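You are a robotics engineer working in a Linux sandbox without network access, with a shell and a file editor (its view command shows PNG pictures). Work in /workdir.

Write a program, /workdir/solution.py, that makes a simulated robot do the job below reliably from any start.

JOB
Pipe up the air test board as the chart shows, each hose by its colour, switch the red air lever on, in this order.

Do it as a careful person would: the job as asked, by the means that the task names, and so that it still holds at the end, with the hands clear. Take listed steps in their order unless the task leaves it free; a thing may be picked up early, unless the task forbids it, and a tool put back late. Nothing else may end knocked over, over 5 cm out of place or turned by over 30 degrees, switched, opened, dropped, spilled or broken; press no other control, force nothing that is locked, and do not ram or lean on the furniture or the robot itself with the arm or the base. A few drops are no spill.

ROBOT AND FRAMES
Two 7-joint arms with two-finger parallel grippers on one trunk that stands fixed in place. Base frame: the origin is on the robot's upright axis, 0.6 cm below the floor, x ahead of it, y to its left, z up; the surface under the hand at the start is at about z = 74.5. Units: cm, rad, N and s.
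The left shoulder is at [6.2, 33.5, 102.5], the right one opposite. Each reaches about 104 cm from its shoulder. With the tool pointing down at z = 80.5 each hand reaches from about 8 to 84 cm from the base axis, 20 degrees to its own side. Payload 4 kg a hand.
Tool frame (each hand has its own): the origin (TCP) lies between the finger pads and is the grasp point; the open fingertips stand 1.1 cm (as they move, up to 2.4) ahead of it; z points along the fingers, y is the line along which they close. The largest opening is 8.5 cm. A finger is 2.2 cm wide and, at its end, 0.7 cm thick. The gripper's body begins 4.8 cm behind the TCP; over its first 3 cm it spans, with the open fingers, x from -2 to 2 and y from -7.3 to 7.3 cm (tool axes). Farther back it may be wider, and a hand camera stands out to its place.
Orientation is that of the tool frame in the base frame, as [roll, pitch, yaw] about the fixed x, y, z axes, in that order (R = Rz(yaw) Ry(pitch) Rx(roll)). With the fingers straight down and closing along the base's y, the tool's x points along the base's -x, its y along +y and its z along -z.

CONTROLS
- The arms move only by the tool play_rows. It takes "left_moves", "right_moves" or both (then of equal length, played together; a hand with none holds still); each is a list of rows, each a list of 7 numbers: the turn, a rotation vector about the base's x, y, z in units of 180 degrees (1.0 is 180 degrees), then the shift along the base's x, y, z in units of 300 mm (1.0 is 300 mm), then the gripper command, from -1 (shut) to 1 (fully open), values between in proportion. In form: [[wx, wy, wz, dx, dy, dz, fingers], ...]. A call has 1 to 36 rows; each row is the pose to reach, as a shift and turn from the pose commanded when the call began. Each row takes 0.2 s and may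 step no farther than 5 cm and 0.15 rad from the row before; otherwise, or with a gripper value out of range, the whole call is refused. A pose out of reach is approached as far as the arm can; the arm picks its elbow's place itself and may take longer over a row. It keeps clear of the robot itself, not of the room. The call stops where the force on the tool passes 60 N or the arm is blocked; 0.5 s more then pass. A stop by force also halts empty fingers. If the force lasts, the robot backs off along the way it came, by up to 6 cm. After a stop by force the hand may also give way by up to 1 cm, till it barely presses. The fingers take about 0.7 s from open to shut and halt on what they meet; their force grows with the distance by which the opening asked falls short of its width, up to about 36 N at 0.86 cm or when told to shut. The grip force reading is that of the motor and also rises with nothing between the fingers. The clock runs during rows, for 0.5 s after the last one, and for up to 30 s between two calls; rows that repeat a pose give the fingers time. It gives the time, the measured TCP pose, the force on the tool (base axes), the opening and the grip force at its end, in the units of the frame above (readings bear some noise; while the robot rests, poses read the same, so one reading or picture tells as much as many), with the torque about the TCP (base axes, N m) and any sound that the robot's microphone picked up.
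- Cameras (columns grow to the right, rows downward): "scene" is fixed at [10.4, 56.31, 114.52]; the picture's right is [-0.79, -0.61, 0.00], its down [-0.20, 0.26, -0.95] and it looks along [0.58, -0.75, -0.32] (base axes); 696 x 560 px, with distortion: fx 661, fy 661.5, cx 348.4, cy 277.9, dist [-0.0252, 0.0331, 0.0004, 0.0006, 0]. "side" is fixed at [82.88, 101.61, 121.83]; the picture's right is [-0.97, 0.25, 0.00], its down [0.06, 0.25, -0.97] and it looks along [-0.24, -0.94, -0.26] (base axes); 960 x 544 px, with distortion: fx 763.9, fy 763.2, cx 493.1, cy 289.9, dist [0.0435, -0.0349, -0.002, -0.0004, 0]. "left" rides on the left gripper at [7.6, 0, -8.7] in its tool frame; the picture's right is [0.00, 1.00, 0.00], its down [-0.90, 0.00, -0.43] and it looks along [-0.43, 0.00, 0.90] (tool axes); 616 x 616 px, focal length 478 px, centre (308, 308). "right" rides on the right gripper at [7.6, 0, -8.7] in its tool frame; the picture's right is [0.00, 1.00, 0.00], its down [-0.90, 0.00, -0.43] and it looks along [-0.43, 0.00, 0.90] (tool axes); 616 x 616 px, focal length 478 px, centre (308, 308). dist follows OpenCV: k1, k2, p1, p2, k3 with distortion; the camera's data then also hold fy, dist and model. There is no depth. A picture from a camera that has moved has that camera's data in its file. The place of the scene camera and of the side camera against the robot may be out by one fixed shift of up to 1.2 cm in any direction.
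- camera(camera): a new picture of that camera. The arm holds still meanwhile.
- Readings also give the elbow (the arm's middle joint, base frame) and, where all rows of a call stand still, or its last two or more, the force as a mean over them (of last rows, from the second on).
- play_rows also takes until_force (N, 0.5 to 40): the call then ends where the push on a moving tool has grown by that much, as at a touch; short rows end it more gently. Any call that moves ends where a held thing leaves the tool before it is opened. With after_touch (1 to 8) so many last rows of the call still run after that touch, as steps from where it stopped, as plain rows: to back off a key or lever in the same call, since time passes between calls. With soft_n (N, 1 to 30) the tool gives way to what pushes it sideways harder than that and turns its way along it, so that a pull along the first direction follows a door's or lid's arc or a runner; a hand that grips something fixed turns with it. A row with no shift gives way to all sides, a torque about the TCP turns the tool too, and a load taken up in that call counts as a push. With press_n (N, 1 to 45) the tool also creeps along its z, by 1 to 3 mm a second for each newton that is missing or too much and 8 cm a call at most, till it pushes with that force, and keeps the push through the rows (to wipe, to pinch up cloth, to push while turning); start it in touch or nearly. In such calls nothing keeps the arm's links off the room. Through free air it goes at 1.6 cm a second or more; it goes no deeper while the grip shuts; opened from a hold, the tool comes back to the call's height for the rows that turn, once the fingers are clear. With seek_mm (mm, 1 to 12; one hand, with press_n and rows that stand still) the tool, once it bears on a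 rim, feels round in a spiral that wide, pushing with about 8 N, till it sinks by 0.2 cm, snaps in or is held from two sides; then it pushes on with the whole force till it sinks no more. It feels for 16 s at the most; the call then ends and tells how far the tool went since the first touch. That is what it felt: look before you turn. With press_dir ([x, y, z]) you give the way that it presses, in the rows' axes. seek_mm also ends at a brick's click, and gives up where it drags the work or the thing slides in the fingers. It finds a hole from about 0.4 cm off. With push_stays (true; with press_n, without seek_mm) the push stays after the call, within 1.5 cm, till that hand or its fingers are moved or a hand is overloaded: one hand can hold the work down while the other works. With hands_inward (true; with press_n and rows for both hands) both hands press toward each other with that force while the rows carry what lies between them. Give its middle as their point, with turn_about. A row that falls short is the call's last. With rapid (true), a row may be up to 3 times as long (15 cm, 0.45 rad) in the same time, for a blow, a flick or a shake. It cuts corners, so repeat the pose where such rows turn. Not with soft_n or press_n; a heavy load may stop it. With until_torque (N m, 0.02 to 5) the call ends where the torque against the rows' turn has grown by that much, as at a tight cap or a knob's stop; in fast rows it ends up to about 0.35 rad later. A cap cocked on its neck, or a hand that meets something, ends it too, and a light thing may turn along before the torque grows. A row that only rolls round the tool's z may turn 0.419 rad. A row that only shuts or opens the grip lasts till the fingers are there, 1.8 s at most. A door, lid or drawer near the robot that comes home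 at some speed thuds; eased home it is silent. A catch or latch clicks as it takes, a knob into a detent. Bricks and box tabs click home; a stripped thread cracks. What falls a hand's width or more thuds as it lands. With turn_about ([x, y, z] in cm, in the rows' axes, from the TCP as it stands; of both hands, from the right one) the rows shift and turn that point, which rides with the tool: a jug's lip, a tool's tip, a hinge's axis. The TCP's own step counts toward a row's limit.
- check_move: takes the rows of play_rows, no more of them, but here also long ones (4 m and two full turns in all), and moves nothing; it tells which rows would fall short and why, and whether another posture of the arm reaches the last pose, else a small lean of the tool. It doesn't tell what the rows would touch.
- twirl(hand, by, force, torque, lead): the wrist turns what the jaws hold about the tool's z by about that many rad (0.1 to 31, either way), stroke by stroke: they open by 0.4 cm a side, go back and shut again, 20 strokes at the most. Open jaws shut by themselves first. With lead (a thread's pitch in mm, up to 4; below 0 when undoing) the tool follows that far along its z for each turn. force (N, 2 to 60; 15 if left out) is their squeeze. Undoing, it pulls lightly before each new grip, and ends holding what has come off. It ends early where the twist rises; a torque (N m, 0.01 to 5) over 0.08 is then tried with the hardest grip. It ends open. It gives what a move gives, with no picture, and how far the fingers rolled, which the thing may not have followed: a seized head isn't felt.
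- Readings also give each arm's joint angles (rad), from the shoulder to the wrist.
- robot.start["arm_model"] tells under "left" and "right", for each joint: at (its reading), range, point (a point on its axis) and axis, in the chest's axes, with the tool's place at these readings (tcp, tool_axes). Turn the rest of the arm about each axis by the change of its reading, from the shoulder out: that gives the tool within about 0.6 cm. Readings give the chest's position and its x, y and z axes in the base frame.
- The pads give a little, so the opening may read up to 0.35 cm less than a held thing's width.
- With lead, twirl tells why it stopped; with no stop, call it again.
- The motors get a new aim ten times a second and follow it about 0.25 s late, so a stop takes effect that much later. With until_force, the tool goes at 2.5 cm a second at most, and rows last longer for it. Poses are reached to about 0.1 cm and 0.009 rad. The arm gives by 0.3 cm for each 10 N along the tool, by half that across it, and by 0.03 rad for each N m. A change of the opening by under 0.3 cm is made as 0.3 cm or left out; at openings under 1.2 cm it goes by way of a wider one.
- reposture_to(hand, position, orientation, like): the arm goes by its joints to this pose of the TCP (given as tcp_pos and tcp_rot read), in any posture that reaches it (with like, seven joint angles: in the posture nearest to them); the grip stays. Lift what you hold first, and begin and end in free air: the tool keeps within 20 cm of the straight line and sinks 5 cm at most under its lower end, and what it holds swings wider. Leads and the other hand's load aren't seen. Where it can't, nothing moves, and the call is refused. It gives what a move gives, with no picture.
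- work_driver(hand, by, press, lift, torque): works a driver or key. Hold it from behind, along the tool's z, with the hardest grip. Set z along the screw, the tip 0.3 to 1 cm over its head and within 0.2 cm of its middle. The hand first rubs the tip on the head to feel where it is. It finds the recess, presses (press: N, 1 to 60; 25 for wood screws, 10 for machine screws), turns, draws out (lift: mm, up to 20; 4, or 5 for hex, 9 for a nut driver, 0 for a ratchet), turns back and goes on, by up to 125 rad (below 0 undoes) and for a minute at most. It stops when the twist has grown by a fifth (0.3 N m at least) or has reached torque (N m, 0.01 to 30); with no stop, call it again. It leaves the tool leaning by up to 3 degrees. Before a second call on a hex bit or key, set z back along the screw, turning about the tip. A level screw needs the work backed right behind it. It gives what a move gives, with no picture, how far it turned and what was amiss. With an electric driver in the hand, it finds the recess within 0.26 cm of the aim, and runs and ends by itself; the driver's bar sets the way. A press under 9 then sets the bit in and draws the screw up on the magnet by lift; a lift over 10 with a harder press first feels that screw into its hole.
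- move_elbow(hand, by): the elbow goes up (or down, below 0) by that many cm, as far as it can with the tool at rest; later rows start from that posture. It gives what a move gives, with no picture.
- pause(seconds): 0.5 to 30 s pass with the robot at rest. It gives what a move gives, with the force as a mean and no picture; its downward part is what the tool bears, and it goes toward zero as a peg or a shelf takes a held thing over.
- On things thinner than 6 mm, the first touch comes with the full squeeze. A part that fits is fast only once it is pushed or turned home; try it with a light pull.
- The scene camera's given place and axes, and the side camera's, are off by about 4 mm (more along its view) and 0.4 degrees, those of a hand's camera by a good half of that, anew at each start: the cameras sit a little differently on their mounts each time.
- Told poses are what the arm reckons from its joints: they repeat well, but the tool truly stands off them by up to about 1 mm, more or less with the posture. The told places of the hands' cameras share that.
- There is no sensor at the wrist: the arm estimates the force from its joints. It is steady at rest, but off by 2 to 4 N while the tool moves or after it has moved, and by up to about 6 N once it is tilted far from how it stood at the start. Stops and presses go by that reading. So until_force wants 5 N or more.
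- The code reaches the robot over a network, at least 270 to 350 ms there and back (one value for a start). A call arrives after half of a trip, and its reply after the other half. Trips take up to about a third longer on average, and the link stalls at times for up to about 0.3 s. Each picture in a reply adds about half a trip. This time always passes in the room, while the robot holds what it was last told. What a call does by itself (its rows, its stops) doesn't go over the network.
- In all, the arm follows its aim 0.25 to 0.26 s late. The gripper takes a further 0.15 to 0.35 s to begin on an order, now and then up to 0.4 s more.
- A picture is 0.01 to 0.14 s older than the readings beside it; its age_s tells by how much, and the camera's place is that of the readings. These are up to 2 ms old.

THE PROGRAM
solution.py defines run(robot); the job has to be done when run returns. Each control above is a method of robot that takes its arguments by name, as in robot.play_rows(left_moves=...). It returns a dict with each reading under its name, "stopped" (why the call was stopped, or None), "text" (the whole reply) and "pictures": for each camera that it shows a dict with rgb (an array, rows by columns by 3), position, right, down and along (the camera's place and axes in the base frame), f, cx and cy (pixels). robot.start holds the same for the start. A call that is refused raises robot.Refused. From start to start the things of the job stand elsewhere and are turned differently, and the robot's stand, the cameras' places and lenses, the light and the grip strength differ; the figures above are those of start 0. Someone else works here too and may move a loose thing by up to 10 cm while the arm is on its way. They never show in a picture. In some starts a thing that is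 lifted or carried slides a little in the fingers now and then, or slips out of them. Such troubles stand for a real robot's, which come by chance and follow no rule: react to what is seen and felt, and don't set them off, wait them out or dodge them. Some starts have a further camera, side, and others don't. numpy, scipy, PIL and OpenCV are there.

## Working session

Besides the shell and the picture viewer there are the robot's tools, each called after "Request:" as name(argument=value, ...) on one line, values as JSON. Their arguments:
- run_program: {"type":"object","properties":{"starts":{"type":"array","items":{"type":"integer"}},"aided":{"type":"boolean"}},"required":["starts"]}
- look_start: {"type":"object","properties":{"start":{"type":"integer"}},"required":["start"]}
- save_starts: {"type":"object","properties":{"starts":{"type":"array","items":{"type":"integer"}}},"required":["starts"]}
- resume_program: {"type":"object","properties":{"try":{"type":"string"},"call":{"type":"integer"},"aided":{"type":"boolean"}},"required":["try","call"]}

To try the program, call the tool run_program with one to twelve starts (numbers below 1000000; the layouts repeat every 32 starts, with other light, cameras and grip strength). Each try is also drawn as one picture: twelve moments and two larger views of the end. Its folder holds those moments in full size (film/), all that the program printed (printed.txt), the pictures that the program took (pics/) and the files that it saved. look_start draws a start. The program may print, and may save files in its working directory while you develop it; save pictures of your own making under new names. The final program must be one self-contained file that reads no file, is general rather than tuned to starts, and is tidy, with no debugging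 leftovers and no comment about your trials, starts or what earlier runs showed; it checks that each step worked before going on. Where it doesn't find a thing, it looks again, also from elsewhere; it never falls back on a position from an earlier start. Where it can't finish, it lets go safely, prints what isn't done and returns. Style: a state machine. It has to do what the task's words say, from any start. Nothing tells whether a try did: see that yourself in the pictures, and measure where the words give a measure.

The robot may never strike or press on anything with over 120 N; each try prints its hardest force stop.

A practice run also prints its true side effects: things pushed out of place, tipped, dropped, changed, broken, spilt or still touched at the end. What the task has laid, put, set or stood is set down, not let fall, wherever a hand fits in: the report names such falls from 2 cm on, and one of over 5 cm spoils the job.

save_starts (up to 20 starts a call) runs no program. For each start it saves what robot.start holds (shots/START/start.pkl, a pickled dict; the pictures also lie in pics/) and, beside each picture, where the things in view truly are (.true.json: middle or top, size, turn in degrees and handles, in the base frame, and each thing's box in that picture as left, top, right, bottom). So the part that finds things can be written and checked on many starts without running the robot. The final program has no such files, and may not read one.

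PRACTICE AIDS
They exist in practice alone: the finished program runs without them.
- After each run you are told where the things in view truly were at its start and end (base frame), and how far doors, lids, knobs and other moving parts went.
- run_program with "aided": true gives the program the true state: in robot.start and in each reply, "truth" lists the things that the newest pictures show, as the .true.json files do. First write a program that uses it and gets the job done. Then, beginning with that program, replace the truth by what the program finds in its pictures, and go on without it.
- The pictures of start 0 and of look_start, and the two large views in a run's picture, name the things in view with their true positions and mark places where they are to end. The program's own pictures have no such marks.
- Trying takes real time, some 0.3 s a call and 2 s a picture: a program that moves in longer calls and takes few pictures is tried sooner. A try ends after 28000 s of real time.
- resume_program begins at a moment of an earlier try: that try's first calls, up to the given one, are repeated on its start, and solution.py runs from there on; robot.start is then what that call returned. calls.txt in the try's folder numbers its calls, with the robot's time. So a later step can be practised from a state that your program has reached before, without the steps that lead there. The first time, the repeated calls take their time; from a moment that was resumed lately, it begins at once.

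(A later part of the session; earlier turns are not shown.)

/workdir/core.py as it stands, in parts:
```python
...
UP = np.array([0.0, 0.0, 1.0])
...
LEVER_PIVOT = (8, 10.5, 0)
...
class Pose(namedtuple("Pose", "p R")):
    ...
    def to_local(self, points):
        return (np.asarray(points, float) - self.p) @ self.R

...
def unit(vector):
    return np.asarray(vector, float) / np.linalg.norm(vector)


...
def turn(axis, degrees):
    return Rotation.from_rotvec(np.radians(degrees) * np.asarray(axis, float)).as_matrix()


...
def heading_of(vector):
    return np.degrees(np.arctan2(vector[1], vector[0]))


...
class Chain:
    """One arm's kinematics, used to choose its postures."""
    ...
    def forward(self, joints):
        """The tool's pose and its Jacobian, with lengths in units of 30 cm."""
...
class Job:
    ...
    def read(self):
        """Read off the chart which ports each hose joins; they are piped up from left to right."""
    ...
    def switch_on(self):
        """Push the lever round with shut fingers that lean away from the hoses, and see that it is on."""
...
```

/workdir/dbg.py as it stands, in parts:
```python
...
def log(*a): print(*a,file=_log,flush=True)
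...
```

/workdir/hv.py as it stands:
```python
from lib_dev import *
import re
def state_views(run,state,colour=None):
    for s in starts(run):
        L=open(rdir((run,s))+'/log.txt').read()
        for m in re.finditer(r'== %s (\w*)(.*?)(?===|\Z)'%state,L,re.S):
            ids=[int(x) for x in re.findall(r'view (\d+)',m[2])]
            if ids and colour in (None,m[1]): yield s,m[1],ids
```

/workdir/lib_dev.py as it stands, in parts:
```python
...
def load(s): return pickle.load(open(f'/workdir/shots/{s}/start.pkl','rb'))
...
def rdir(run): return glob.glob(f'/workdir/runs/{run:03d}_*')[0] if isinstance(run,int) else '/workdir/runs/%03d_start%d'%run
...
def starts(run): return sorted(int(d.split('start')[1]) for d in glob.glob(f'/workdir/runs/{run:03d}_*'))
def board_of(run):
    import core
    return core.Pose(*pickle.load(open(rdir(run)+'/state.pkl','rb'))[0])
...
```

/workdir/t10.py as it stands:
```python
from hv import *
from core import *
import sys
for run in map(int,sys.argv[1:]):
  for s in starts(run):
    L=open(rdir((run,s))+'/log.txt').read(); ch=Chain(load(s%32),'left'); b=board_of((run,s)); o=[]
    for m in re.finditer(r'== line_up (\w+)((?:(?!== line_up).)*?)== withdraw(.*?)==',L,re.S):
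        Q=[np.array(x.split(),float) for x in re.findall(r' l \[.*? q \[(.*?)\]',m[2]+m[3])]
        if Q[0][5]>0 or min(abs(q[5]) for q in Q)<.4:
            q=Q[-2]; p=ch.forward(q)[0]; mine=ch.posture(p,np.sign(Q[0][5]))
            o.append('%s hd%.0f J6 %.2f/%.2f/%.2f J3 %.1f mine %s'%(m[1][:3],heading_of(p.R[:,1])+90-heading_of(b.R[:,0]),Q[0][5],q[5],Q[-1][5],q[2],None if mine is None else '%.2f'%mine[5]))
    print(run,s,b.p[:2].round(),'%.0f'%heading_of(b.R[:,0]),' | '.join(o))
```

```bash
cd /workdir && sed -n 540,552p runs/017_start1/log.txt | cut -c1-420; sed -n 541,551p runs/017_start20/log.txt| cut -c1-420; sed -n 552,570p runs/017_start19/log.txt| cut -c1-420; python3 t10.py 16 17; cat t11.py t12.py
```

```text
  #355 play t780 r [37.0, -3.36, 91.53] F [-0.2, -3.6, -1.1] op 3.6 q [-0.15  0.75 -0.22  2.32  1.59 -1.06 -0.09] 
  #356 play t782 r [37.0, -3.33, 91.52] F [0.1, -3.5, -1.2] op 1.45 q [-0.14  0.75 -0.22  2.32  1.59 -1.06 -0.09] 
== line_up red (next call 357)
  #357 play t790 l [31.69, -16.53, 96.38] F [-0.1, 0.4, 0.7] op 1.48 q [ 1.23  0.64 -0.48  1.87  1.52  1.23 -2.36] 
  #357 play t790 r [41.29, -20.24, 96.27] F [0.3, -1.1, -1.6] op 1.45 q [-0.37  0.51 -0.01  2.05  2.18 -1.27 -0.57] 
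     HELD right [ 0.08  0.01 -0.04] tilt true 0 est 0
== carry red (next call 358)
  #358 play t792 l [36.15, -25.28, 94.31] F [-1.6, 1.2, 1.4] op 1.48 q [ 1.29  0.96 -0.43  1.22  1.37  1.47 -2.14] {'left hand out of reach, approached as far as the arm can': 'row 6 (row 6: the arm would meet the other arm; short by 0.9 cm and 0.035 rad)'}
  #358 play t792 r [44.95, -29.11, 94.0] F [-0.1, -0.7, -1.2] op 1.45 q [-0.53  0.56  0.08  2.05  2.11 -1.26 -0.52] {'left hand out of reach, approached as far as the arm can': 'row 6 (row 6: the arm would meet the other arm; short by 0.9 cm and 0.035 rad)'}
!! SETBACK the left hand fell short of its aim
== regain red (next call 360)
  #361 play t799 l [36.22, -25.26, 104.46] F [-0.2, 1.1, 0.9] op 1.48 q [ 1.3   0.84 -0.43  1.11  1.31  1.55 -1.93] 
  #361 play t799 r [44.89, -28.99, 104.24] F [1.4, -3.9, -2.1] op 1.45 q [-0.51  0.35  0.09  1.94  2.18 -1.43 -0.79] 
  #357 play t784 r [41.92, -3.13, 90.44] F [-3.2, 3.0, 0.2] op 3.64 q [ 0.04  0.7  -0.08  1.98  1.94 -1.08 -0.87] 
  #358 play t786 r [41.91, -3.12, 90.43] F [-3.3, 2.8, 0.2] op 1.44 q [ 0.04  0.7  -0.08  1.98  1.93 -1.07 -0.87] 
== line_up red (next call 359)
  #359 play t789 l [35.44, -16.62, 94.91] F [1.3, -3.5, -2.2] op 1.47 q [ 1.7   0.63  0.33  1.89  1.36  0.74 -2.32] 
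  #359 play t789 r [45.1, -20.23, 95.0] F [-3.0, 2.3, -2.9] op 1.44 q [-0.3   0.58  0.04  1.94  2.15 -1.3  -0.59] 
     HELD right [ 0.11  0.01 -0.13] tilt true 0 est 0
== carry red (next call 360)
  #360 play t791 l [40.55, -27.63, 92.77] F [1.9, -2.0, -2.8] op 1.47 q [ 1.53  0.99  0.23  1.13  0.93  1.11 -1.93] {'left hand out of reach, approached as far as the arm can': 'row 8 (row 8: the arm would meet the other arm; short by 1.7 cm and 0.0 rad)'}
  #360 play t791 r [48.82, -31.11, 91.15] F [-1.3, 2.0, 0.0] op 1.44 q [-0.48  0.67  0.15  1.96  2.04 -1.27 -0.49] {'left hand out of reach, approached as far as the arm can': 'row 8 (row 8: the arm would meet the other arm; short by 1.7 cm and 0.0 rad)'}
!! SETBACK the left hand fell short of its aim
== regain red (next call 362)
     HELD right [-1.94  0.39  0.45] tilt true 18 est 1
!! SETBACK the right hand fell short of its aim
== regain red (next call 358)
  #359 play t803 l [51.73, -7.18, 102.22] F [1.3, 1.2, -0.7] op 1.5 q [ 1.08  0.42  0.07  1.92  1.59  0.6  -2.11] 
  #359 play t803 r [68.54, -13.11, 102.21] F [4.9, -0.6, 0.0] op 1.33 q [-0.05  0.74  0.08  1.29  2.01 -1.24 -1.23] 
== line_up red (next call 360)
  #360 play t806 l [32.68, -16.56, 95.1] F [1.8, 0.8, -1.4] op 1.5 q [ 1.47  0.61 -0.09  1.88  1.44  1.   -2.36] 
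  #360 play t806 r [42.27, -20.2, 95.18] F [4.4, -2.5, 0.6] op 1.33 q [-0.29  0.54  0.07  2.04  2.15 -1.29 -0.54] 
     HELD right [-1.86  0.32  0.62] tilt true 16 est 0
== carry red (next call 361)
  #361 play t811 l [51.83, -7.04, 85.95] F [0.0, 1.0, -1.6] op 1.5 q [ 1.07  0.78  0.08  2.05  2.19  0.74 -2.87] 
  #361 play t811 r [68.49, -12.95, 85.9] F [3.0, -2.0, -0.2] op 1.33 q [-0.07  0.98  0.04  1.4   1.89 -1.09 -0.88] 
== plug_in red (next call 362)
  #362 play t813 l [51.76, -7.08, 82.47] F [-0.3, 0.2, -0.3] op 1.5 q [ 0.99  0.87 -0.04  2.04  2.23  0.86 -2.9 ] 
  #362 play t813 r [68.72, -12.77, 83.67] F [1.5, -0.2, 15.4] op 1.29 q [-0.08  1.03  0.02  1.39  1.86 -1.08 -0.83] 
     HELD right [-2.    0.4   0.39] tilt true 19 est 1
!! SETBACK the right hand fell short of its aim
== regain red (next call 364)
  #365 play t819 l [51.74, -7.07, 102.21] F [1.0, 0.4, -1.9] op 1.5 q [ 1.04  0.41  0.04  1.93  1.62  0.61 -2.12] 
16 1 [ 51. -13.] -1 red hd-15 J6 1.29/1.04/1.10 J3 -0.4 mine 0.17 | bla hd-15 J6 0.85/0.50/0.78 J3 0.4 mine 0.03
16 2 [63. -5.] 10 red hd-14 J6 0.58/0.48/0.66 J3 0.4 mine 0.15 | bla hd-15 J6 0.58/0.13/0.58 J3 0.8 mine 0.04
16 7 [53. -6.] -3 red hd-14 J6 0.84/0.87/0.78 J3 -0.1 mine 0.42 | bla hd-15 J6 0.83/0.78/0.78 J3 -0.0 mine 0.30
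16 8 [55. -0.] -3 red hd-15 J6 0.78/1.07/0.74 J3 -0.4 mine 0.65 | bla hd-14 J6 0.76/0.91/0.74 J3 -0.2 mine 0.50
16 9 [62. -5.] 7 gre hd-15 J6 1.67/1.44/1.49 J3 -1.0 mine 0.47 | red hd-15 J6 0.58/0.53/0.65 J3 0.3 mine 0.20 | bla hd-15 J6 0.58/-0.07/-0.02 J3 1.0 mine 0.09
16 10 [ 57. -10.] 3 red hd-15 J6 0.74/0.47/0.66 J3 0.4 mine 0.18 | bla hd-15 J6 0.73/0.38/0.72 J3 0.5 mine 0.05
16 11 [60.  6.] 12 gre hd-15 J6 1.68/1.55/1.52 J3 -0.9 mine 0.74 | bla hd-16 J6 0.59/0.78/0.77 J3 0.0 mine 0.31
16 14 [61.  1.] -9 yel hd-15 J6 -0.90/-0.87/-0.30 J3 -0.0 mine -0.87 | gre hd-5 J6 -0.49/-0.84/-0.32 J3 0.3 mine -0.92 | red hd-15 J6 0.61/0.98/0.54 J3 -0.5 mine 0.79 | bla hd-15 J6 0.67/0.89/0.54 J3 -0.4 mine 0.65
17 1 [ 51. -13.] -1 
17 12 [54. -9.] -2 red hd-14 J6 0.74/0.74/0.74 J3 0.1 mine 0.32 | bla hd5 J6 0.77/0.69/1.06 J3 0.4 mine 0.68
17 13 [ 56. -12.] -4 red hd5 J6 0.73/0.59/0.96 J3 0.5 mine 0.43 | bla hd5 J6 0.76/0.69/1.04 J3 0.4 mine 0.71
17 15 [56.  3.] 3 red hd-16 J6 0.71/1.09/0.83 J3 -0.4 mine 0.58 | bla hd-16 J6 0.65/0.88/0.78 J3 -0.1 mine 0.43
17 16 [56.  5.] 1 red hd-15 J6 0.75/1.19/0.80 J3 -0.5 mine 0.70 | bla hd-14 J6 0.76/1.09/0.85 J3 -0.4 mine 0.55
17 17 [53. -4.] -1 red hd-15 J6 0.80/1.05/0.90 J3 -0.3 mine 0.47 | bla hd-14 J6 0.81/0.87/0.85 J3 -0.1 mine 0.31
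17 18 [59. -9.] -11 blu hd-15 J6 -0.87/-0.84/-0.27 J3 0.0 mine -0.84 | gre hd-15 J6 -0.54/-0.77/-0.25 J3 0.2 mine -0.80 | red hd-15 J6 0.70/0.87/0.61 J3 -0.3 mine 0.55 | bla hd-15 J6 0.69/0.68/0.55 J3 -0.1 mine 0.41
17 19 [53. -3.] 1 
17 20 [ 56. -16.] -3 
17 21 [ 56. -12.] 1 red hd5 J6 0.75/0.72/1.08 J3 0.4 mine 0.79 | bla hd-5 J6 0.74/0.57/0.92 J3 0.4 mine 0.44
from hv import *
import sys
from core import *
from multiprocessing import Pool
def one(a):
    run,s,c,ids,tid,miss=a
    vs=[view((run,s),i) for i in ids]; hand=vs[0].hand; h=OTHER[hand]
    ps=[Pose(*v.d['grippers'][HANDS.index(h)][0]) for v in vs]
    for v,p in zip(vs,ps): v.carry_along(p,ps[-1])
    spot=vs[-1].eye.to_base([0,0,32])
    p=find_free_plug(vs,c,Plug(spot+3*UP,-UP),13,100,ps[-1].p)
    if p is None: return None
    span=np.arange(-13,13,.4); G=p.middle+5*UP+grid(span,span,span)
    H=G[np.min([v.at(v.colour(c),G) for v in vs],axis=0)>.5]
    P=Pose(*view((run,s),tid).d['grippers'][HANDS.index(h)][0])
    return dict(name='%d:%d%s%d'%(run,s,c[:3],ids[0]),miss=miss,hand=hand,plug=Plug(P.to_base(ps[-1].to_local(p.middle)),P.R@(p.axis@ps[-1].R)),H=P.to_base(ps[-1].to_local(H)))
A=[]
for run in (14,16):
  for s in starts(run):
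    L=open(rdir((run,s))+'/log.txt').read()
    for m in re.finditer(r'== hold_out (\w+)((?:(?!==).)*)== take((?:(?!==).)*)',L,re.S):
        A.append((run,s,m[1],[int(x) for x in re.findall(r'view (\d+)',m[2])],int(re.search(r'view (\d+)',m[3])[1]),'SETBACK' in m[3]))
with Pool(2) as P: R=[r for r in P.map(one,A) if r]
pickle.dump(R,open('v/hulls.pkl','wb')); print(len(A),len(R))
from hv import *
from core import *
R=pickle.load(open('v/hulls.pkl','rb'))
for r in R:
    g=side_grasp(r['plug'],-90*OUTWARD[r['hand']]); L=g.to_local(r['H'])
    n=(np.linalg.norm(L[:,None]-HAND_BALLS[:,:3],axis=-1)<HAND_BALLS[:,3]).sum(0)
    if n[1:].sum()>2 or r['miss']: print(r['name'],r['miss'],n,len(L))
```

```bash
cd /workdir && cat > t13.py <<'E'
from hv import *
from core import *
import sys
run=int(sys.argv[1])
for s in ([int(x) for x in sys.argv[2:]] or starts(run)):
    L=open(rdir((run,s))+'/log.txt').read(); b=board_of((run,s)); 
    for m in re.finditer(r'== switch_on(.*?)(?===|\Z)',L,re.S):
        o=[]; F0=None
        for h,p,F,op in re.findall(r'play t\d+ (\w) (\[.*?\]) F (\[.*?\]) op (\S+)',m[1]):
            p=b.to_local(np.array(eval(p)))-LEVER_PIVOT; F=np.array(eval(F))@b.R
            if float(op)<.5 and p[2]<4.5:
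                if F0 is None: F0=F; p0=p-turn(UP,-9)@[LEVER_ARM if 'LEVER_ARM' in globals() and run>17 else 4.3,-.55,0]
                q=p-p0; u=unit(q*[1,1,0]); F=F-F0
                o.append('%.0f/r%.1f/%.0f,%.0f'%(heading_of(q)+7.5,np.hypot(*q[:2]),-F@np.cross(UP,u),F@u))
        print(s,len(o),' '.join(o),re.findall(r'lever (\S+)',m[1]))
E
python3 t13.py 17; grep -l "did not go home" runs/*/log.txt
```

```text
12 23 -9/r4.3/0,0 -3/r4.3/2,1 -2/r4.3/8,2 -2/r4.3/13,3 -2/r4.3/18,5 0/r4.3/22,6 6/r4.3/24,0 12/r4.3/22,-3 17/r4.3/23,-6 25/r4.5/23,-9 27/r4.4/27,-7 33/r4.5/27,-9 39/r4.5/27,-10 47/r4.6/27,-11 56/r5.2/22,-8 62/r5.1/23,-3 70/r5.1/25,1 76/r5.0/24,4 79/r5.0/24,8 83/r5.0/23,14 83/r5.0/28,19 83/r5.0/1,1 56/r6.3/-2,3 ['88.09640481912022']
13 25 -9/r4.3/0,0 -2/r4.4/3,-0 -2/r4.4/9,1 -2/r4.4/13,4 4/r4.4/16,4 10/r4.4/17,1 17/r4.4/16,-2 23/r4.4/15,-5 27/r4.4/18,-4 33/r4.4/19,-6 40/r4.4/18,-7 47/r4.6/17,-7 54/r4.6/18,-6 61/r4.7/17,-6 67/r4.7/17,-5 74/r4.6/16,-4 81/r4.7/15,-2 82/r4.7/18,1 82/r4.7/24,3 82/r4.7/29,5 82/r4.7/28,7 82/r4.7/27,8 82/r4.6/27,10 82/r4.7/-0,-1 55/r6.1/-0,-3 ['87.19582716216965']
15 27 -9/r4.3/0,0 -1/r4.4/1,0 -1/r4.3/7,2 2/r4.3/10,1 8/r4.3/10,-2 15/r4.3/10,-4 21/r4.4/9,-5 27/r4.5/11,-4 33/r4.5/11,-4 41/r4.5/12,-3 48/r4.5/12,-2 54/r4.5/11,-2 61/r4.5/11,-1 69/r4.5/11,-1 76/r4.5/12,-1 79/r4.5/12,-2 83/r4.5/12,-1 83/r4.5/18,-1 83/r4.5/24,-1 84/r4.5/30,0 84/r4.5/30,-0 84/r4.5/29,-0 83/r4.5/29,-0 84/r4.5/28,-0 84/r4.5/29,-0 83/r4.5/3,-0 55/r6.0/-0,0 ['88.53699211674467']
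16 25 -9/r4.3/0,0 -2/r4.4/1,-0 -2/r4.4/7,1 -2/r4.4/10,4 1/r4.4/15,4 8/r4.4/17,3 14/r4.4/19,-2 21/r4.4/17,-3 26/r4.4/18,-5 30/r4.4/21,-4 36/r4.5/21,-5 43/r4.6/19,-7 50/r4.7/20,-5 57/r4.7/20,-5 64/r4.7/21,-3 70/r4.7/20,-3 78/r4.8/18,-1 82/r4.8/18,2 83/r4.8/21,5 83/r4.8/29,8 83/r4.7/28,12 83/r4.7/26,14 83/r4.7/25,17 83/r4.7/3,1 55/r6.2/0,-1 ['90.41725639713928']
17 25 -9/r4.3/0,0 0/r4.3/0,1 1/r4.3/6,-1 1/r4.3/11,1 6/r4.3/14,-1 13/r4.3/13,-3 18/r4.4/12,-3 25/r4.4/12,-5 29/r4.5/14,-4 36/r4.5/17,-4 42/r4.6/14,-5 49/r4.6/14,-4 55/r4.6/15,-4 62/r4.6/15,-4 69/r4.6/14,-4 78/r4.7/11,-1 82/r4.7/13,-1 83/r4.7/17,2 83/r4.7/23,6 83/r4.7/25,7 83/r4.7/25,9 83/r4.7/25,12 82/r4.6/25,14 83/r4.6/1,2 55/r6.1/-1,-2 ['86.8409958015244']
18 19 -9/r4.3/0,0 -3/r4.3/2,0 -3/r4.3/7,1 -3/r4.3/11,1 -3/r4.3/16,3 -2/r4.3/20,3 -2/r4.3/25,4 1/r4.3/27,2 8/r4.3/27,-0 16/r4.5/26,-6 21/r4.5/27,-6 24/r4.5/31,-4 29/r4.6/33,-4 34/r4.5/31,-5 42/r4.6/31,-6 48/r4.6/31,-7 55/r4.6/31,-7 62/r4.7/1,1 42/r6.9/-0,1 ['65.26019795283072', 'is']
18 24 -9/r4.3/0,0 -0/r4.3/1,0 6/r4.3/2,1 13/r4.4/3,0 20/r4.3/3,1 27/r4.4/1,1 33/r4.3/1,1 40/r4.3/-0,0 48/r4.4/0,-1 56/r4.3/-0,-1 61/r4.3/3,0 61/r4.3/14,3 61/r4.3/25,4 62/r4.3/34,6 69/r4.3/34,2 75/r4.3/34,-2 80/r4.3/34,-6 81/r4.3/38,-8 82/r4.3/38,-9 82/r4.3/38,-11 83/r4.5/37,-12 83/r4.5/36,-12 83/r4.6/1,1 55/r6.0/-1,-0 ['88.7859299141216']
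21 24 -9/r4.3/0,0 -2/r4.4/5,0 -1/r4.3/10,2 -1/r4.3/15,5 -1/r4.3/20,2 3/r4.3/23,1 9/r4.3/21,-4 15/r4.3/22,-8 23/r4.5/20,-10 27/r4.6/23,-6 34/r4.6/26,-5 40/r4.7/25,-5 48/r4.7/24,-4 54/r4.7/26,-5 61/r4.7/23,-6 67/r4.6/25,-4 73/r4.6/23,-6 83/r4.9/19,-4 83/r4.9/23,2 83/r4.9/29,6 83/r4.9/29,11 83/r4.9/29,16 82/r4.6/-0,-2 54/r5.9/1,-2 ['88.01575776164782']
runs/013_start5/log.txt
```

```bash
cd /workdir && awk '/== switch_on/{f=1} f' runs/017_start18/log.txt | sed -n 17,27p | cut -c1-330; awk '/== switch_on/{f=1} f' runs/017_start16/log.txt | sed -n 20,32p | cut -c1-330; grep -n -A14 "did not go home" runs/013_start5/log.txt | cut -c1-250 | head -30
```

```text
  #510 play t1113 l [73.6, 0.39, 82.79] F [4.6, -33.2, 7.9] op 0.0 q [ 0.33  1.11  0.03  0.77 -0.39  1.06 -1.52] 
  #511 play t1114 l [73.46, 0.97, 82.78] F [7.0, -32.6, 11.0] op 0.0 q [ 0.32  1.11  0.02  0.78 -0.39  1.07 -1.51] 
  #512 play t1116 l [73.23, 1.43, 82.78] F [10.0, -31.5, 13.0] op 0.0 q [ 0.31  1.09  0.02  0.81 -0.39  1.04 -1.5 ] 
  #513 play t1117 l [72.96, 1.88, 82.77] F [13.7, -31.0, 15.5] op 0.0 q [ 0.3   1.08  0.01  0.85 -0.4   1.02 -1.48] 
  #514 play t1119 l [72.68, 2.37, 82.69] F [1.7, -1.9, 0.1] op 0.0 q [ 0.3   1.07  0.02  0.87 -0.4   1.02 -1.48] {'stopped': 'stopped in row 3 (left hand): the arm was blocked (hand on something outside); the commanded pose is now the measured one', 'stops so far': 1, 'stopped in row 3 (left hand)': 'the arm was blocked (hand on
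  #515 play t1121 l [75.55, 1.84, 82.72] F [1.0, -1.3, -1.7] op 0.0 q [ 0.3   1.17  0.03  0.65 -0.39  1.14 -1.52] {'stops so far': 1}
  #516 play t1124 l [62.8, 7.17, 102.48] F [-0.2, -2.5, -0.2] op 0.0 q [ 0.27  0.63  0.02  1.11 -0.37  1.23 -1.51] {'stops so far': 1}
  #517 play t1127 l [62.81, 7.15, 102.49] F [0.3, -2.0, -0.5] op 8.47 q [ 0.27  0.63  0.02  1.11 -0.37  1.23 -1.51] {'stops so far': 1}
  #518 repo t1132 l [63.07, 7.77, 104.03] F [-0.4, 0.1, -2.2] op 8.47 q [ 0.39  0.46 -0.04  1.38  0.02  0.85 -0.01] {'stops so far': 1}
  #519 view 85 left
lever 65.26019795283072
  #540 play t1243 l [65.74, 19.08, 81.88] F [16.1, -8.1, 7.8] op 0.0 q [ 0.07  0.92  0.02  1.22 -0.41  1.02 -1.41] 
  #541 play t1244 l [65.43, 19.14, 81.88] F [16.7, -3.1, 5.1] op 0.0 q [ 0.07  0.91  0.01  1.25 -0.42  1.   -1.41] 
  #542 play t1246 l [65.31, 19.17, 81.88] F [20.8, -0.5, 2.3] op 0.0 q [ 0.06  0.9   0.01  1.26 -0.43  0.99 -1.41] 
  #543 play t1247 l [65.29, 19.18, 81.89] F [29.3, 0.7, -1.9] op 0.0 q [ 0.06  0.9   0.01  1.27 -0.43  0.98 -1.41] 
  #544 play t1248 l [65.29, 19.16, 81.91] F [29.1, 4.7, -1.5] op 0.0 q [ 0.06  0.89  0.01  1.28 -0.43  0.97 -1.4 ] 
  #545 play t1250 l [65.3, 19.15, 81.9] F [28.2, 7.0, -3.2] op 0.0 q [ 0.07  0.9   0.01  1.26 -0.42  0.99 -1.4 ] 
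  #546 play t1251 l [65.3, 19.16, 81.9] F [27.6, 9.7, -3.0] op 0.0 q [ 0.07  0.9   0.01  1.27 -0.42  0.98 -1.4 ] 
  #547 play t1253 l [65.31, 19.12, 81.92] F [2.3, -0.8, 0.4] op 0.0 q [ 0.07  0.89  0.02  1.28 -0.43  0.96 -1.4 ] {'stopped': 'stopped in row 3 (left hand): the arm was blocked (hand on something outside); the commanded pose is now the measured one', 'stops so far': 1, 'stopped in row 3 (left hand)': 'the arm was blocked (hand o
  #548 play t1256 l [68.27, 19.17, 81.95] F [-1.0, -1.4, -0.4] op 0.0 q [ 0.07  0.96  0.03  1.13 -0.42  1.05 -1.43] {'stops so far': 1}
  #549 play t1259 l [56.26, 21.31, 101.93] F [0.6, -0.9, 0.1] op 0.0 q [ 0.05  0.48  0.05  1.36 -0.39  1.3  -1.48] {'stops so far': 1}
  #550 play t1261 l [56.29, 21.29, 101.97] F [-0.9, 0.8, -0.3] op 8.48 q [ 0.04  0.49  0.05  1.35 -0.39  1.31 -1.48] {'stops so far': 1}
  #551 repo t1266 l [56.29, 21.98, 103.64] F [-0.4, -0.7, -0.9] op 8.48 q [ 0.19  0.21 -0.02  1.75 -0.01  0.72  0.02] {'stops so far': 1}
  #552 view 91 left
268:!! SETBACK the plug did not go home in port R1
269-== regain blue (next call 180)
270-  #181 play t390 l [56.76, 1.28, 102.23] F [2.5, 0.1, -2.5] op 1.44 q [ 0.9   0.37  0.1   2.02 -1.3  -0.51  0.86] {'heard': 'pop', 'stops so far': 1}
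271-  #181 play t390 r [72.9, -5.52, 102.05] F [0.9, 0.9, -2.3] op 1.4 q [ 0.13  0.78  0.15  1.25 -1.26  1.07  1.82] {'heard': 'pop', 'stops so far': 1}
272-== line_up blue (next call 182)
273-  #182 play t394 l [35.65, -0.57, 95.84] F [2.0, -0.4, -2.3] op 1.44 q [ 1.3   0.38 -0.13  2.38 -1.42 -0.94  0.46] {'stops so far': 1}
274-  #182 play t394 r [45.34, -4.21, 95.96] F [1.0, -1.3, -2.4] op 1.36 q [ 0.1   0.54  0.05  2.   -1.28  1.09  2.45] {'stops so far': 1}
275-== carry blue (next call 183)
276-  #183 play t397 l [45.12, -7.47, 88.11] F [1.4, 0.1, -3.1] op 1.44 q [ 1.18  0.71 -0.03  2.09 -1.25 -0.87  0.4 ] {'stopped': 'stopped in row 14 (right hand): the held thing left the tool; the commanded pose is now the measured one', 'stops so fa
277-  #183 play t397 r [55.69, -13.35, 88.05] F [1.2, -0.8, -1.1] op 0.0 q [-0.04  0.74  0.11  1.99 -1.55  1.03  2.63] {'stopped': 'stopped in row 14 (right hand): the held thing left the tool; the commanded pose is now the measured one', 'stops so f
278-     HELD right [-3.46 -3.54  5.78] tilt true 10 est 0
279-!! SETBACK a move was stopped (stopped in row 14 (right hand): the held thing left the tool; the commanded pose is now the measured one)
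280-== regain blue (next call 185)
281-     HELD right [-3.63 -5.37  5.95] tilt true 18 est 0
282-  #186 play t401 r [55.68, -13.33, 88.08] F [1.0, -1.0, -1.5] op 2.81 q [-0.04  0.73  0.11  1.99 -1.55  1.03  2.64] {'stops so far': 1}
```

```bash
cd /workdir; cat > t14.py <<'E'
from hv import *
from core import *
import sys
for run in map(int,sys.argv[1:]):
  for s in starts(run):
    L=open(rdir((run,s))+'/log.txt').read(); b=board_of((run,s)); st=load(s%32)
    for m in re.finditer(r'== switch_on(.*?)(?===|\Z)',L,re.S):
        F0=None; o=[]
        for h,p,F,op,q in re.findall(r'play t\d+ (\w) (\[.*?\]) F (\[.*?\]) op (\S+) q \[(.*?)\]',m[1]):
            ch=Chain(st,'left' if h=='l' else 'right'); P,J=ch.forward(np.array(q.split(),float))
            p=b.to_local(np.array(eval(p)))-LEVER_PIVOT; F=np.array(eval(F))
            if float(op)<.5 and p[2]<4.5:
                if F0 is None: F0=F
                o.append(((F-F0)@b.R,J[:3].T@(F-F0)*.3,P.R[:,2]@b.R))
        k=int(np.argmax([-x[0][1] for x in o]))
        print(run,s,'z',o[0][2],'| maxY F',o[k][0].round(),'tau',o[k][1][3:6].round(1),'| end F',o[-3][0].round(),'tau',o[-3][1].round(1))
E
python3 t14.py 16 17; python3 t13.py 16 | cut -c1-500
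```

```text
16 1 z [-0.01 -0.34 -0.94] | maxY F [ -5. -18.   5.] tau [-2.8 -5.2  0.5] | end F [ 32.   4. -11.] tau [-12.2   1.   11.1 -10.1   2.6  -9.6   0. ]
16 2 z [-0.   -0.34 -0.94] | maxY F [  6. -32.   9.] tau [-10.2  -8.7  -4. ] | end F [29.  1. 12.] tau [-10.5 -13.6   7.  -15.4   0.5  -9.1   0. ]
16 7 z [ 0.   -0.35 -0.94] | maxY F [  6. -21.   4.] tau [-6.2 -5.6 -2. ] | end F [ 28.  12. -10.] tau [-13.5   1.1  12.2  -8.4   3.5  -8.6   0. ]
16 8 z [ 0.01 -0.34 -0.94] | maxY F [  3. -13.   4.] tau [-3.  -3.8 -0.5] | end F [ 28.  -5. -13.] tau [-1.7  2.   2.  -9.4 -1.  -8.5 -0. ]
16 9 z [-0.   -0.34 -0.94] | maxY F [  4. -31.   9.] tau [-8.9 -8.8 -3. ] | end F [28. 15. -5.] tau [-17.3  -1.1  13.9  -7.8   5.   -7.9   0. ]
16 10 z [ 0.   -0.34 -0.94] | maxY F [  3. -16.   5.] tau [-5.2 -4.2 -1.9] | end F [ 31.   2. -14.] tau [-11.    3.4  10.   -8.2   2.7  -9.1   0. ]
16 11 z [ 0.   -0.34 -0.94] | maxY F [  3. -12.   4.] tau [-3.6 -3.2 -0.9] | end F [30. -0. -7.] tau [ -6.7  -2.2   6.  -12.   -0.   -9.2  -0. ]
16 14 z [ 0.17 -0.34 -0.92] | maxY F [  5. -28.   6.] tau [-4.6 -7.7 -0.2] | end F [29. 12. -2.] tau [-10.4  -4.5   7.8 -11.8   1.2  -9.5  -0. ]
17 12 z [ 0.   -0.35 -0.94] | maxY F [  6. -28.   7.] tau [-8.2 -7.7 -2.5] | end F [32. 12.  7.] tau [-15.2 -10.2  11.9 -14.5   2.4  -9.7   0. ]
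17 13 z [-0.   -0.35 -0.94] | maxY F [  3. -19.   2.] tau [-4.1 -5.3 -1.8] | end F [29.  3. -1.] tau [ -9.5  -5.1   6.9 -11.2   1.3  -8.8   0. ]
17 15 z [-0.   -0.34 -0.94] | maxY F [  1. -12.   2.] tau [-2.2 -3.2 -0.3] | end F [28. -7. -6.] tau [ -1.   -2.2   0.9 -11.8  -2.   -8.3  -0. ]
17 16 z [-0.   -0.34 -0.94] | maxY F [  5. -21.   2.] tau [-3.7 -5.7 -0.8] | end F [28. 10. -5.] tau [-10.2  -2.8   9.  -11.6   1.6  -9.3  -0. ]
17 17 z [ 0.01 -0.34 -0.94] | maxY F [  4. -17.   8.] tau [-5.9 -4.7 -1.3] | end F [ 27.   7. -12.] tau [-10.1   2.1   9.7  -8.6   2.2  -8.6   0. ]
17 18 z [ 0.16 -0.34 -0.93] | maxY F [  8. -32.   4.] tau [-6.5 -8.4 -2.2] | end F [ 18. -26.  15.] tau [ 15.5 -15.2 -12.8 -13.9  -8.1  -5.6  -0. ]
17 18 z [ 0.16 -0.35 -0.92] | maxY F [ 33. -21.   2.] tau [-15.3  -5.7  -9.4] | end F [ 33. -20.   6.] tau [  8.5 -11.2  -7.6 -16.5  -5.9  -9.3   0. ]
17 21 z [-0.   -0.33 -0.94] | maxY F [  6. -26.   6.] tau [-8.5 -6.8 -3.6] | end F [ 32.   9. -13.] tau [-15.3   3.   13.1  -7.8   4.3  -9.3  -0. ]
1 24 -9/r4.3/0,0 -1/r4.3/1,-1 -1/r4.3/8,1 -0/r4.3/13,1 3/r4.3/16,0 8/r4.3/18,-5 15/r4.3/18,-6 21/r4.5/16,-6 27/r4.6/17,-4 33/r4.6/19,-3 40/r4.7/18,-3 47/r4.7/17,-3 54/r4.6/18,-3 60/r4.7/18,-2 67/r4.6/17,-3 73/r4.6/18,-4 82/r4.8/19,-1 83/r4.8/21,1 84/r4.8/27,3 84/r4.8/32,4 84/r4.7/31,8 84/r4.7/30,11 83/r4.8/3,-1 56/r6.2/-1,-1 ['89.78521020065723']
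2 25 -9/r4.3/0,0 -1/r4.3/-0,-1 -1/r4.3/5,1 -1/r4.3/11,-1 -1/r4.3/15,2 -0/r4.3/20,2 2/r4.3/24,2 8/r4.3/25,-3 14/r4.3/25,-6 19/r4.3/25,-8 25/r4.4/25,-13 28/r4.5/30,-12 34/r4.5/31,-11 41/r4.6/31,-12 47/r4.6/29,-13 53/r4.7/29,-12 60/r4.8/25,-13 66/r4.9/27,-10 73/r4.9/27,-6 78/r4.9/26,-3 82/r4.9/27,-2 84/r4.9/27,3 84/r4.9/28,8 84/r4.9/0,-2 57/r6.4/-1,-1 ['89.19135204060181']
7 24 -9/r4.3/0,0 1/r4.4/1,1 1/r4.3/6,2 1/r4.3/12,4 2/r4.3/16,4 8/r4.3/17,-1 13/r4.3/17,-2 19/r4.3/18,-6 26/r4.5/16,-8 30/r4.6/20,-4 36/r4.6/21,-4 43/r4.6/20,-6 50/r4.7/20,-5 57/r4.7/20,-4 63/r4.7/21,-4 69/r4.7/20,-4 79/r5.0/17,-3 82/r5.0/16,3 84/r5.0/23,8 84/r5.0/27,12 84/r5.0/25,16 83/r4.7/24,19 82/r4.4/3,-2 54/r5.9/0,-1 ['86.6395783585605']
8 27 -9/r4.3/0,0 -0/r4.4/1,0 0/r4.4/6,2 2/r4.4/10,4 9/r4.4/10,-1 15/r4.4/10,-2 22/r4.4/10,-2 27/r4.5/11,-4 33/r4.5/12,-3 40/r4.5/12,-5 47/r4.6/12,-4 54/r4.6/13,-2 61/r4.6/12,-1 68/r4.6/12,-0 76/r4.6/11,-1 80/r4.5/11,-1 83/r4.5/13,-0 83/r4.5/19,1 83/r4.5/25,2 83/r4.5/29,2 83/r4.5/28,2 83/r4.5/29,2 83/r4.5/28,2 83/r4.5/29,2 83/r4.5/28,2 83/r4.5/2,1 55/r6.0/-0,-2 ['89.47923986306415']
9 22 -9/r4.3/0,0 -2/r4.5/2,0 -1/r4.4/8,4 -1/r4.4/13,3 -1/r4.3/20,7 1/r4.3/23,7 5/r4.3/24,4 11/r4.3/25,-1 17/r4.3/25,-5 23/r4.4/24,-9 27/r4.5/29,-9 32/r4.5/30,-9 37/r4.5/29,-12 45/r4.6/26,-14 56/r5.4/21,-10 63/r5.4/23,-3 72/r5.4/21,5 78/r5.3/21,12 82/r5.1/21,18 83/r4.7/23,21 84/r4.6/27,24 60/r2.6/0,-1 ['91.22274818302638']
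10 25 -9/r4.3/0,0 -1/r4.3/1,1 -1/r4.3/7,2 -1/r4.3/11,2 6/r4.2/12,0 11/r4.3/12,-3 17/r4.4/12,-5 24/r4.4/11,-6 30/r4.5/15,-5 36/r4.6/15,-5 43/r4.6/15,-2 50/r4.6/16,-2 58/r4.6/16,-1 64/r4.6/15,-2 70/r4.5/14,-3 78/r4.7/12,-1 82/r4.6/13,3 83/r4.6/19,2 83/r4.6/25,4 83/r4.6/30,5 83/r4.6/29,7 83/r4.6/29,9 83/r4.6/29,10 83/r4.6/4,-1 55/r6.1/1,-2 ['86.9224709823075']
11 26 -9/r4.3/0,0 -2/r4.4/1,2 -0/r4.4/8,4 4/r4.4/9,0 11/r4.4/10,-1 16/r4.4/11,-4 23/r4.5/10,-4 28/r4.5/11,-3 35/r4.5/12,-3 42/r4.6/11,-3 48/r4.6/11,-3 55/r4.6/12,-2 62/r4.6/12,-1 69/r4.6/12,-2 75/r4.6/12,-1 79/r4.6/12,1 83/r4.6/13,1 83/r4.6/20,2 83/r4.6/25,3 83/r4.6/29,3 83/r4.6/29,5 83/r4.6/29,5 83/r4.6/29,6 83/r4.6/29,7 83/r4.7/0,0 55/r6.1/-0,-1 ['90.63306608723273']
14 23 -9/r4.3/0,0 -4/r4.3/2,0 -3/r4.3/7,0 -3/r4.3/11,-2 -3/r4.3/16,-1 -3/r4.3/20,-2 1/r4.2/23,-4 7/r4.2/23,-8 14/r4.5/21,-8 19/r4.5/24,-6 21/r4.5/29,-1 29/r4.5/28,-3 36/r4.5/29,-4 43/r4.5/28,-5 50/r4.5/28,-6 57/r4.5/27,-8 70/r5.3/21,-6 78/r5.2/19,0 81/r5.2/24,8 82/r5.2/27,14 82/r5.2/25,19 81/r4.9/-1,0 55/r6.4/1,-1 ['92.71359294011391']
```

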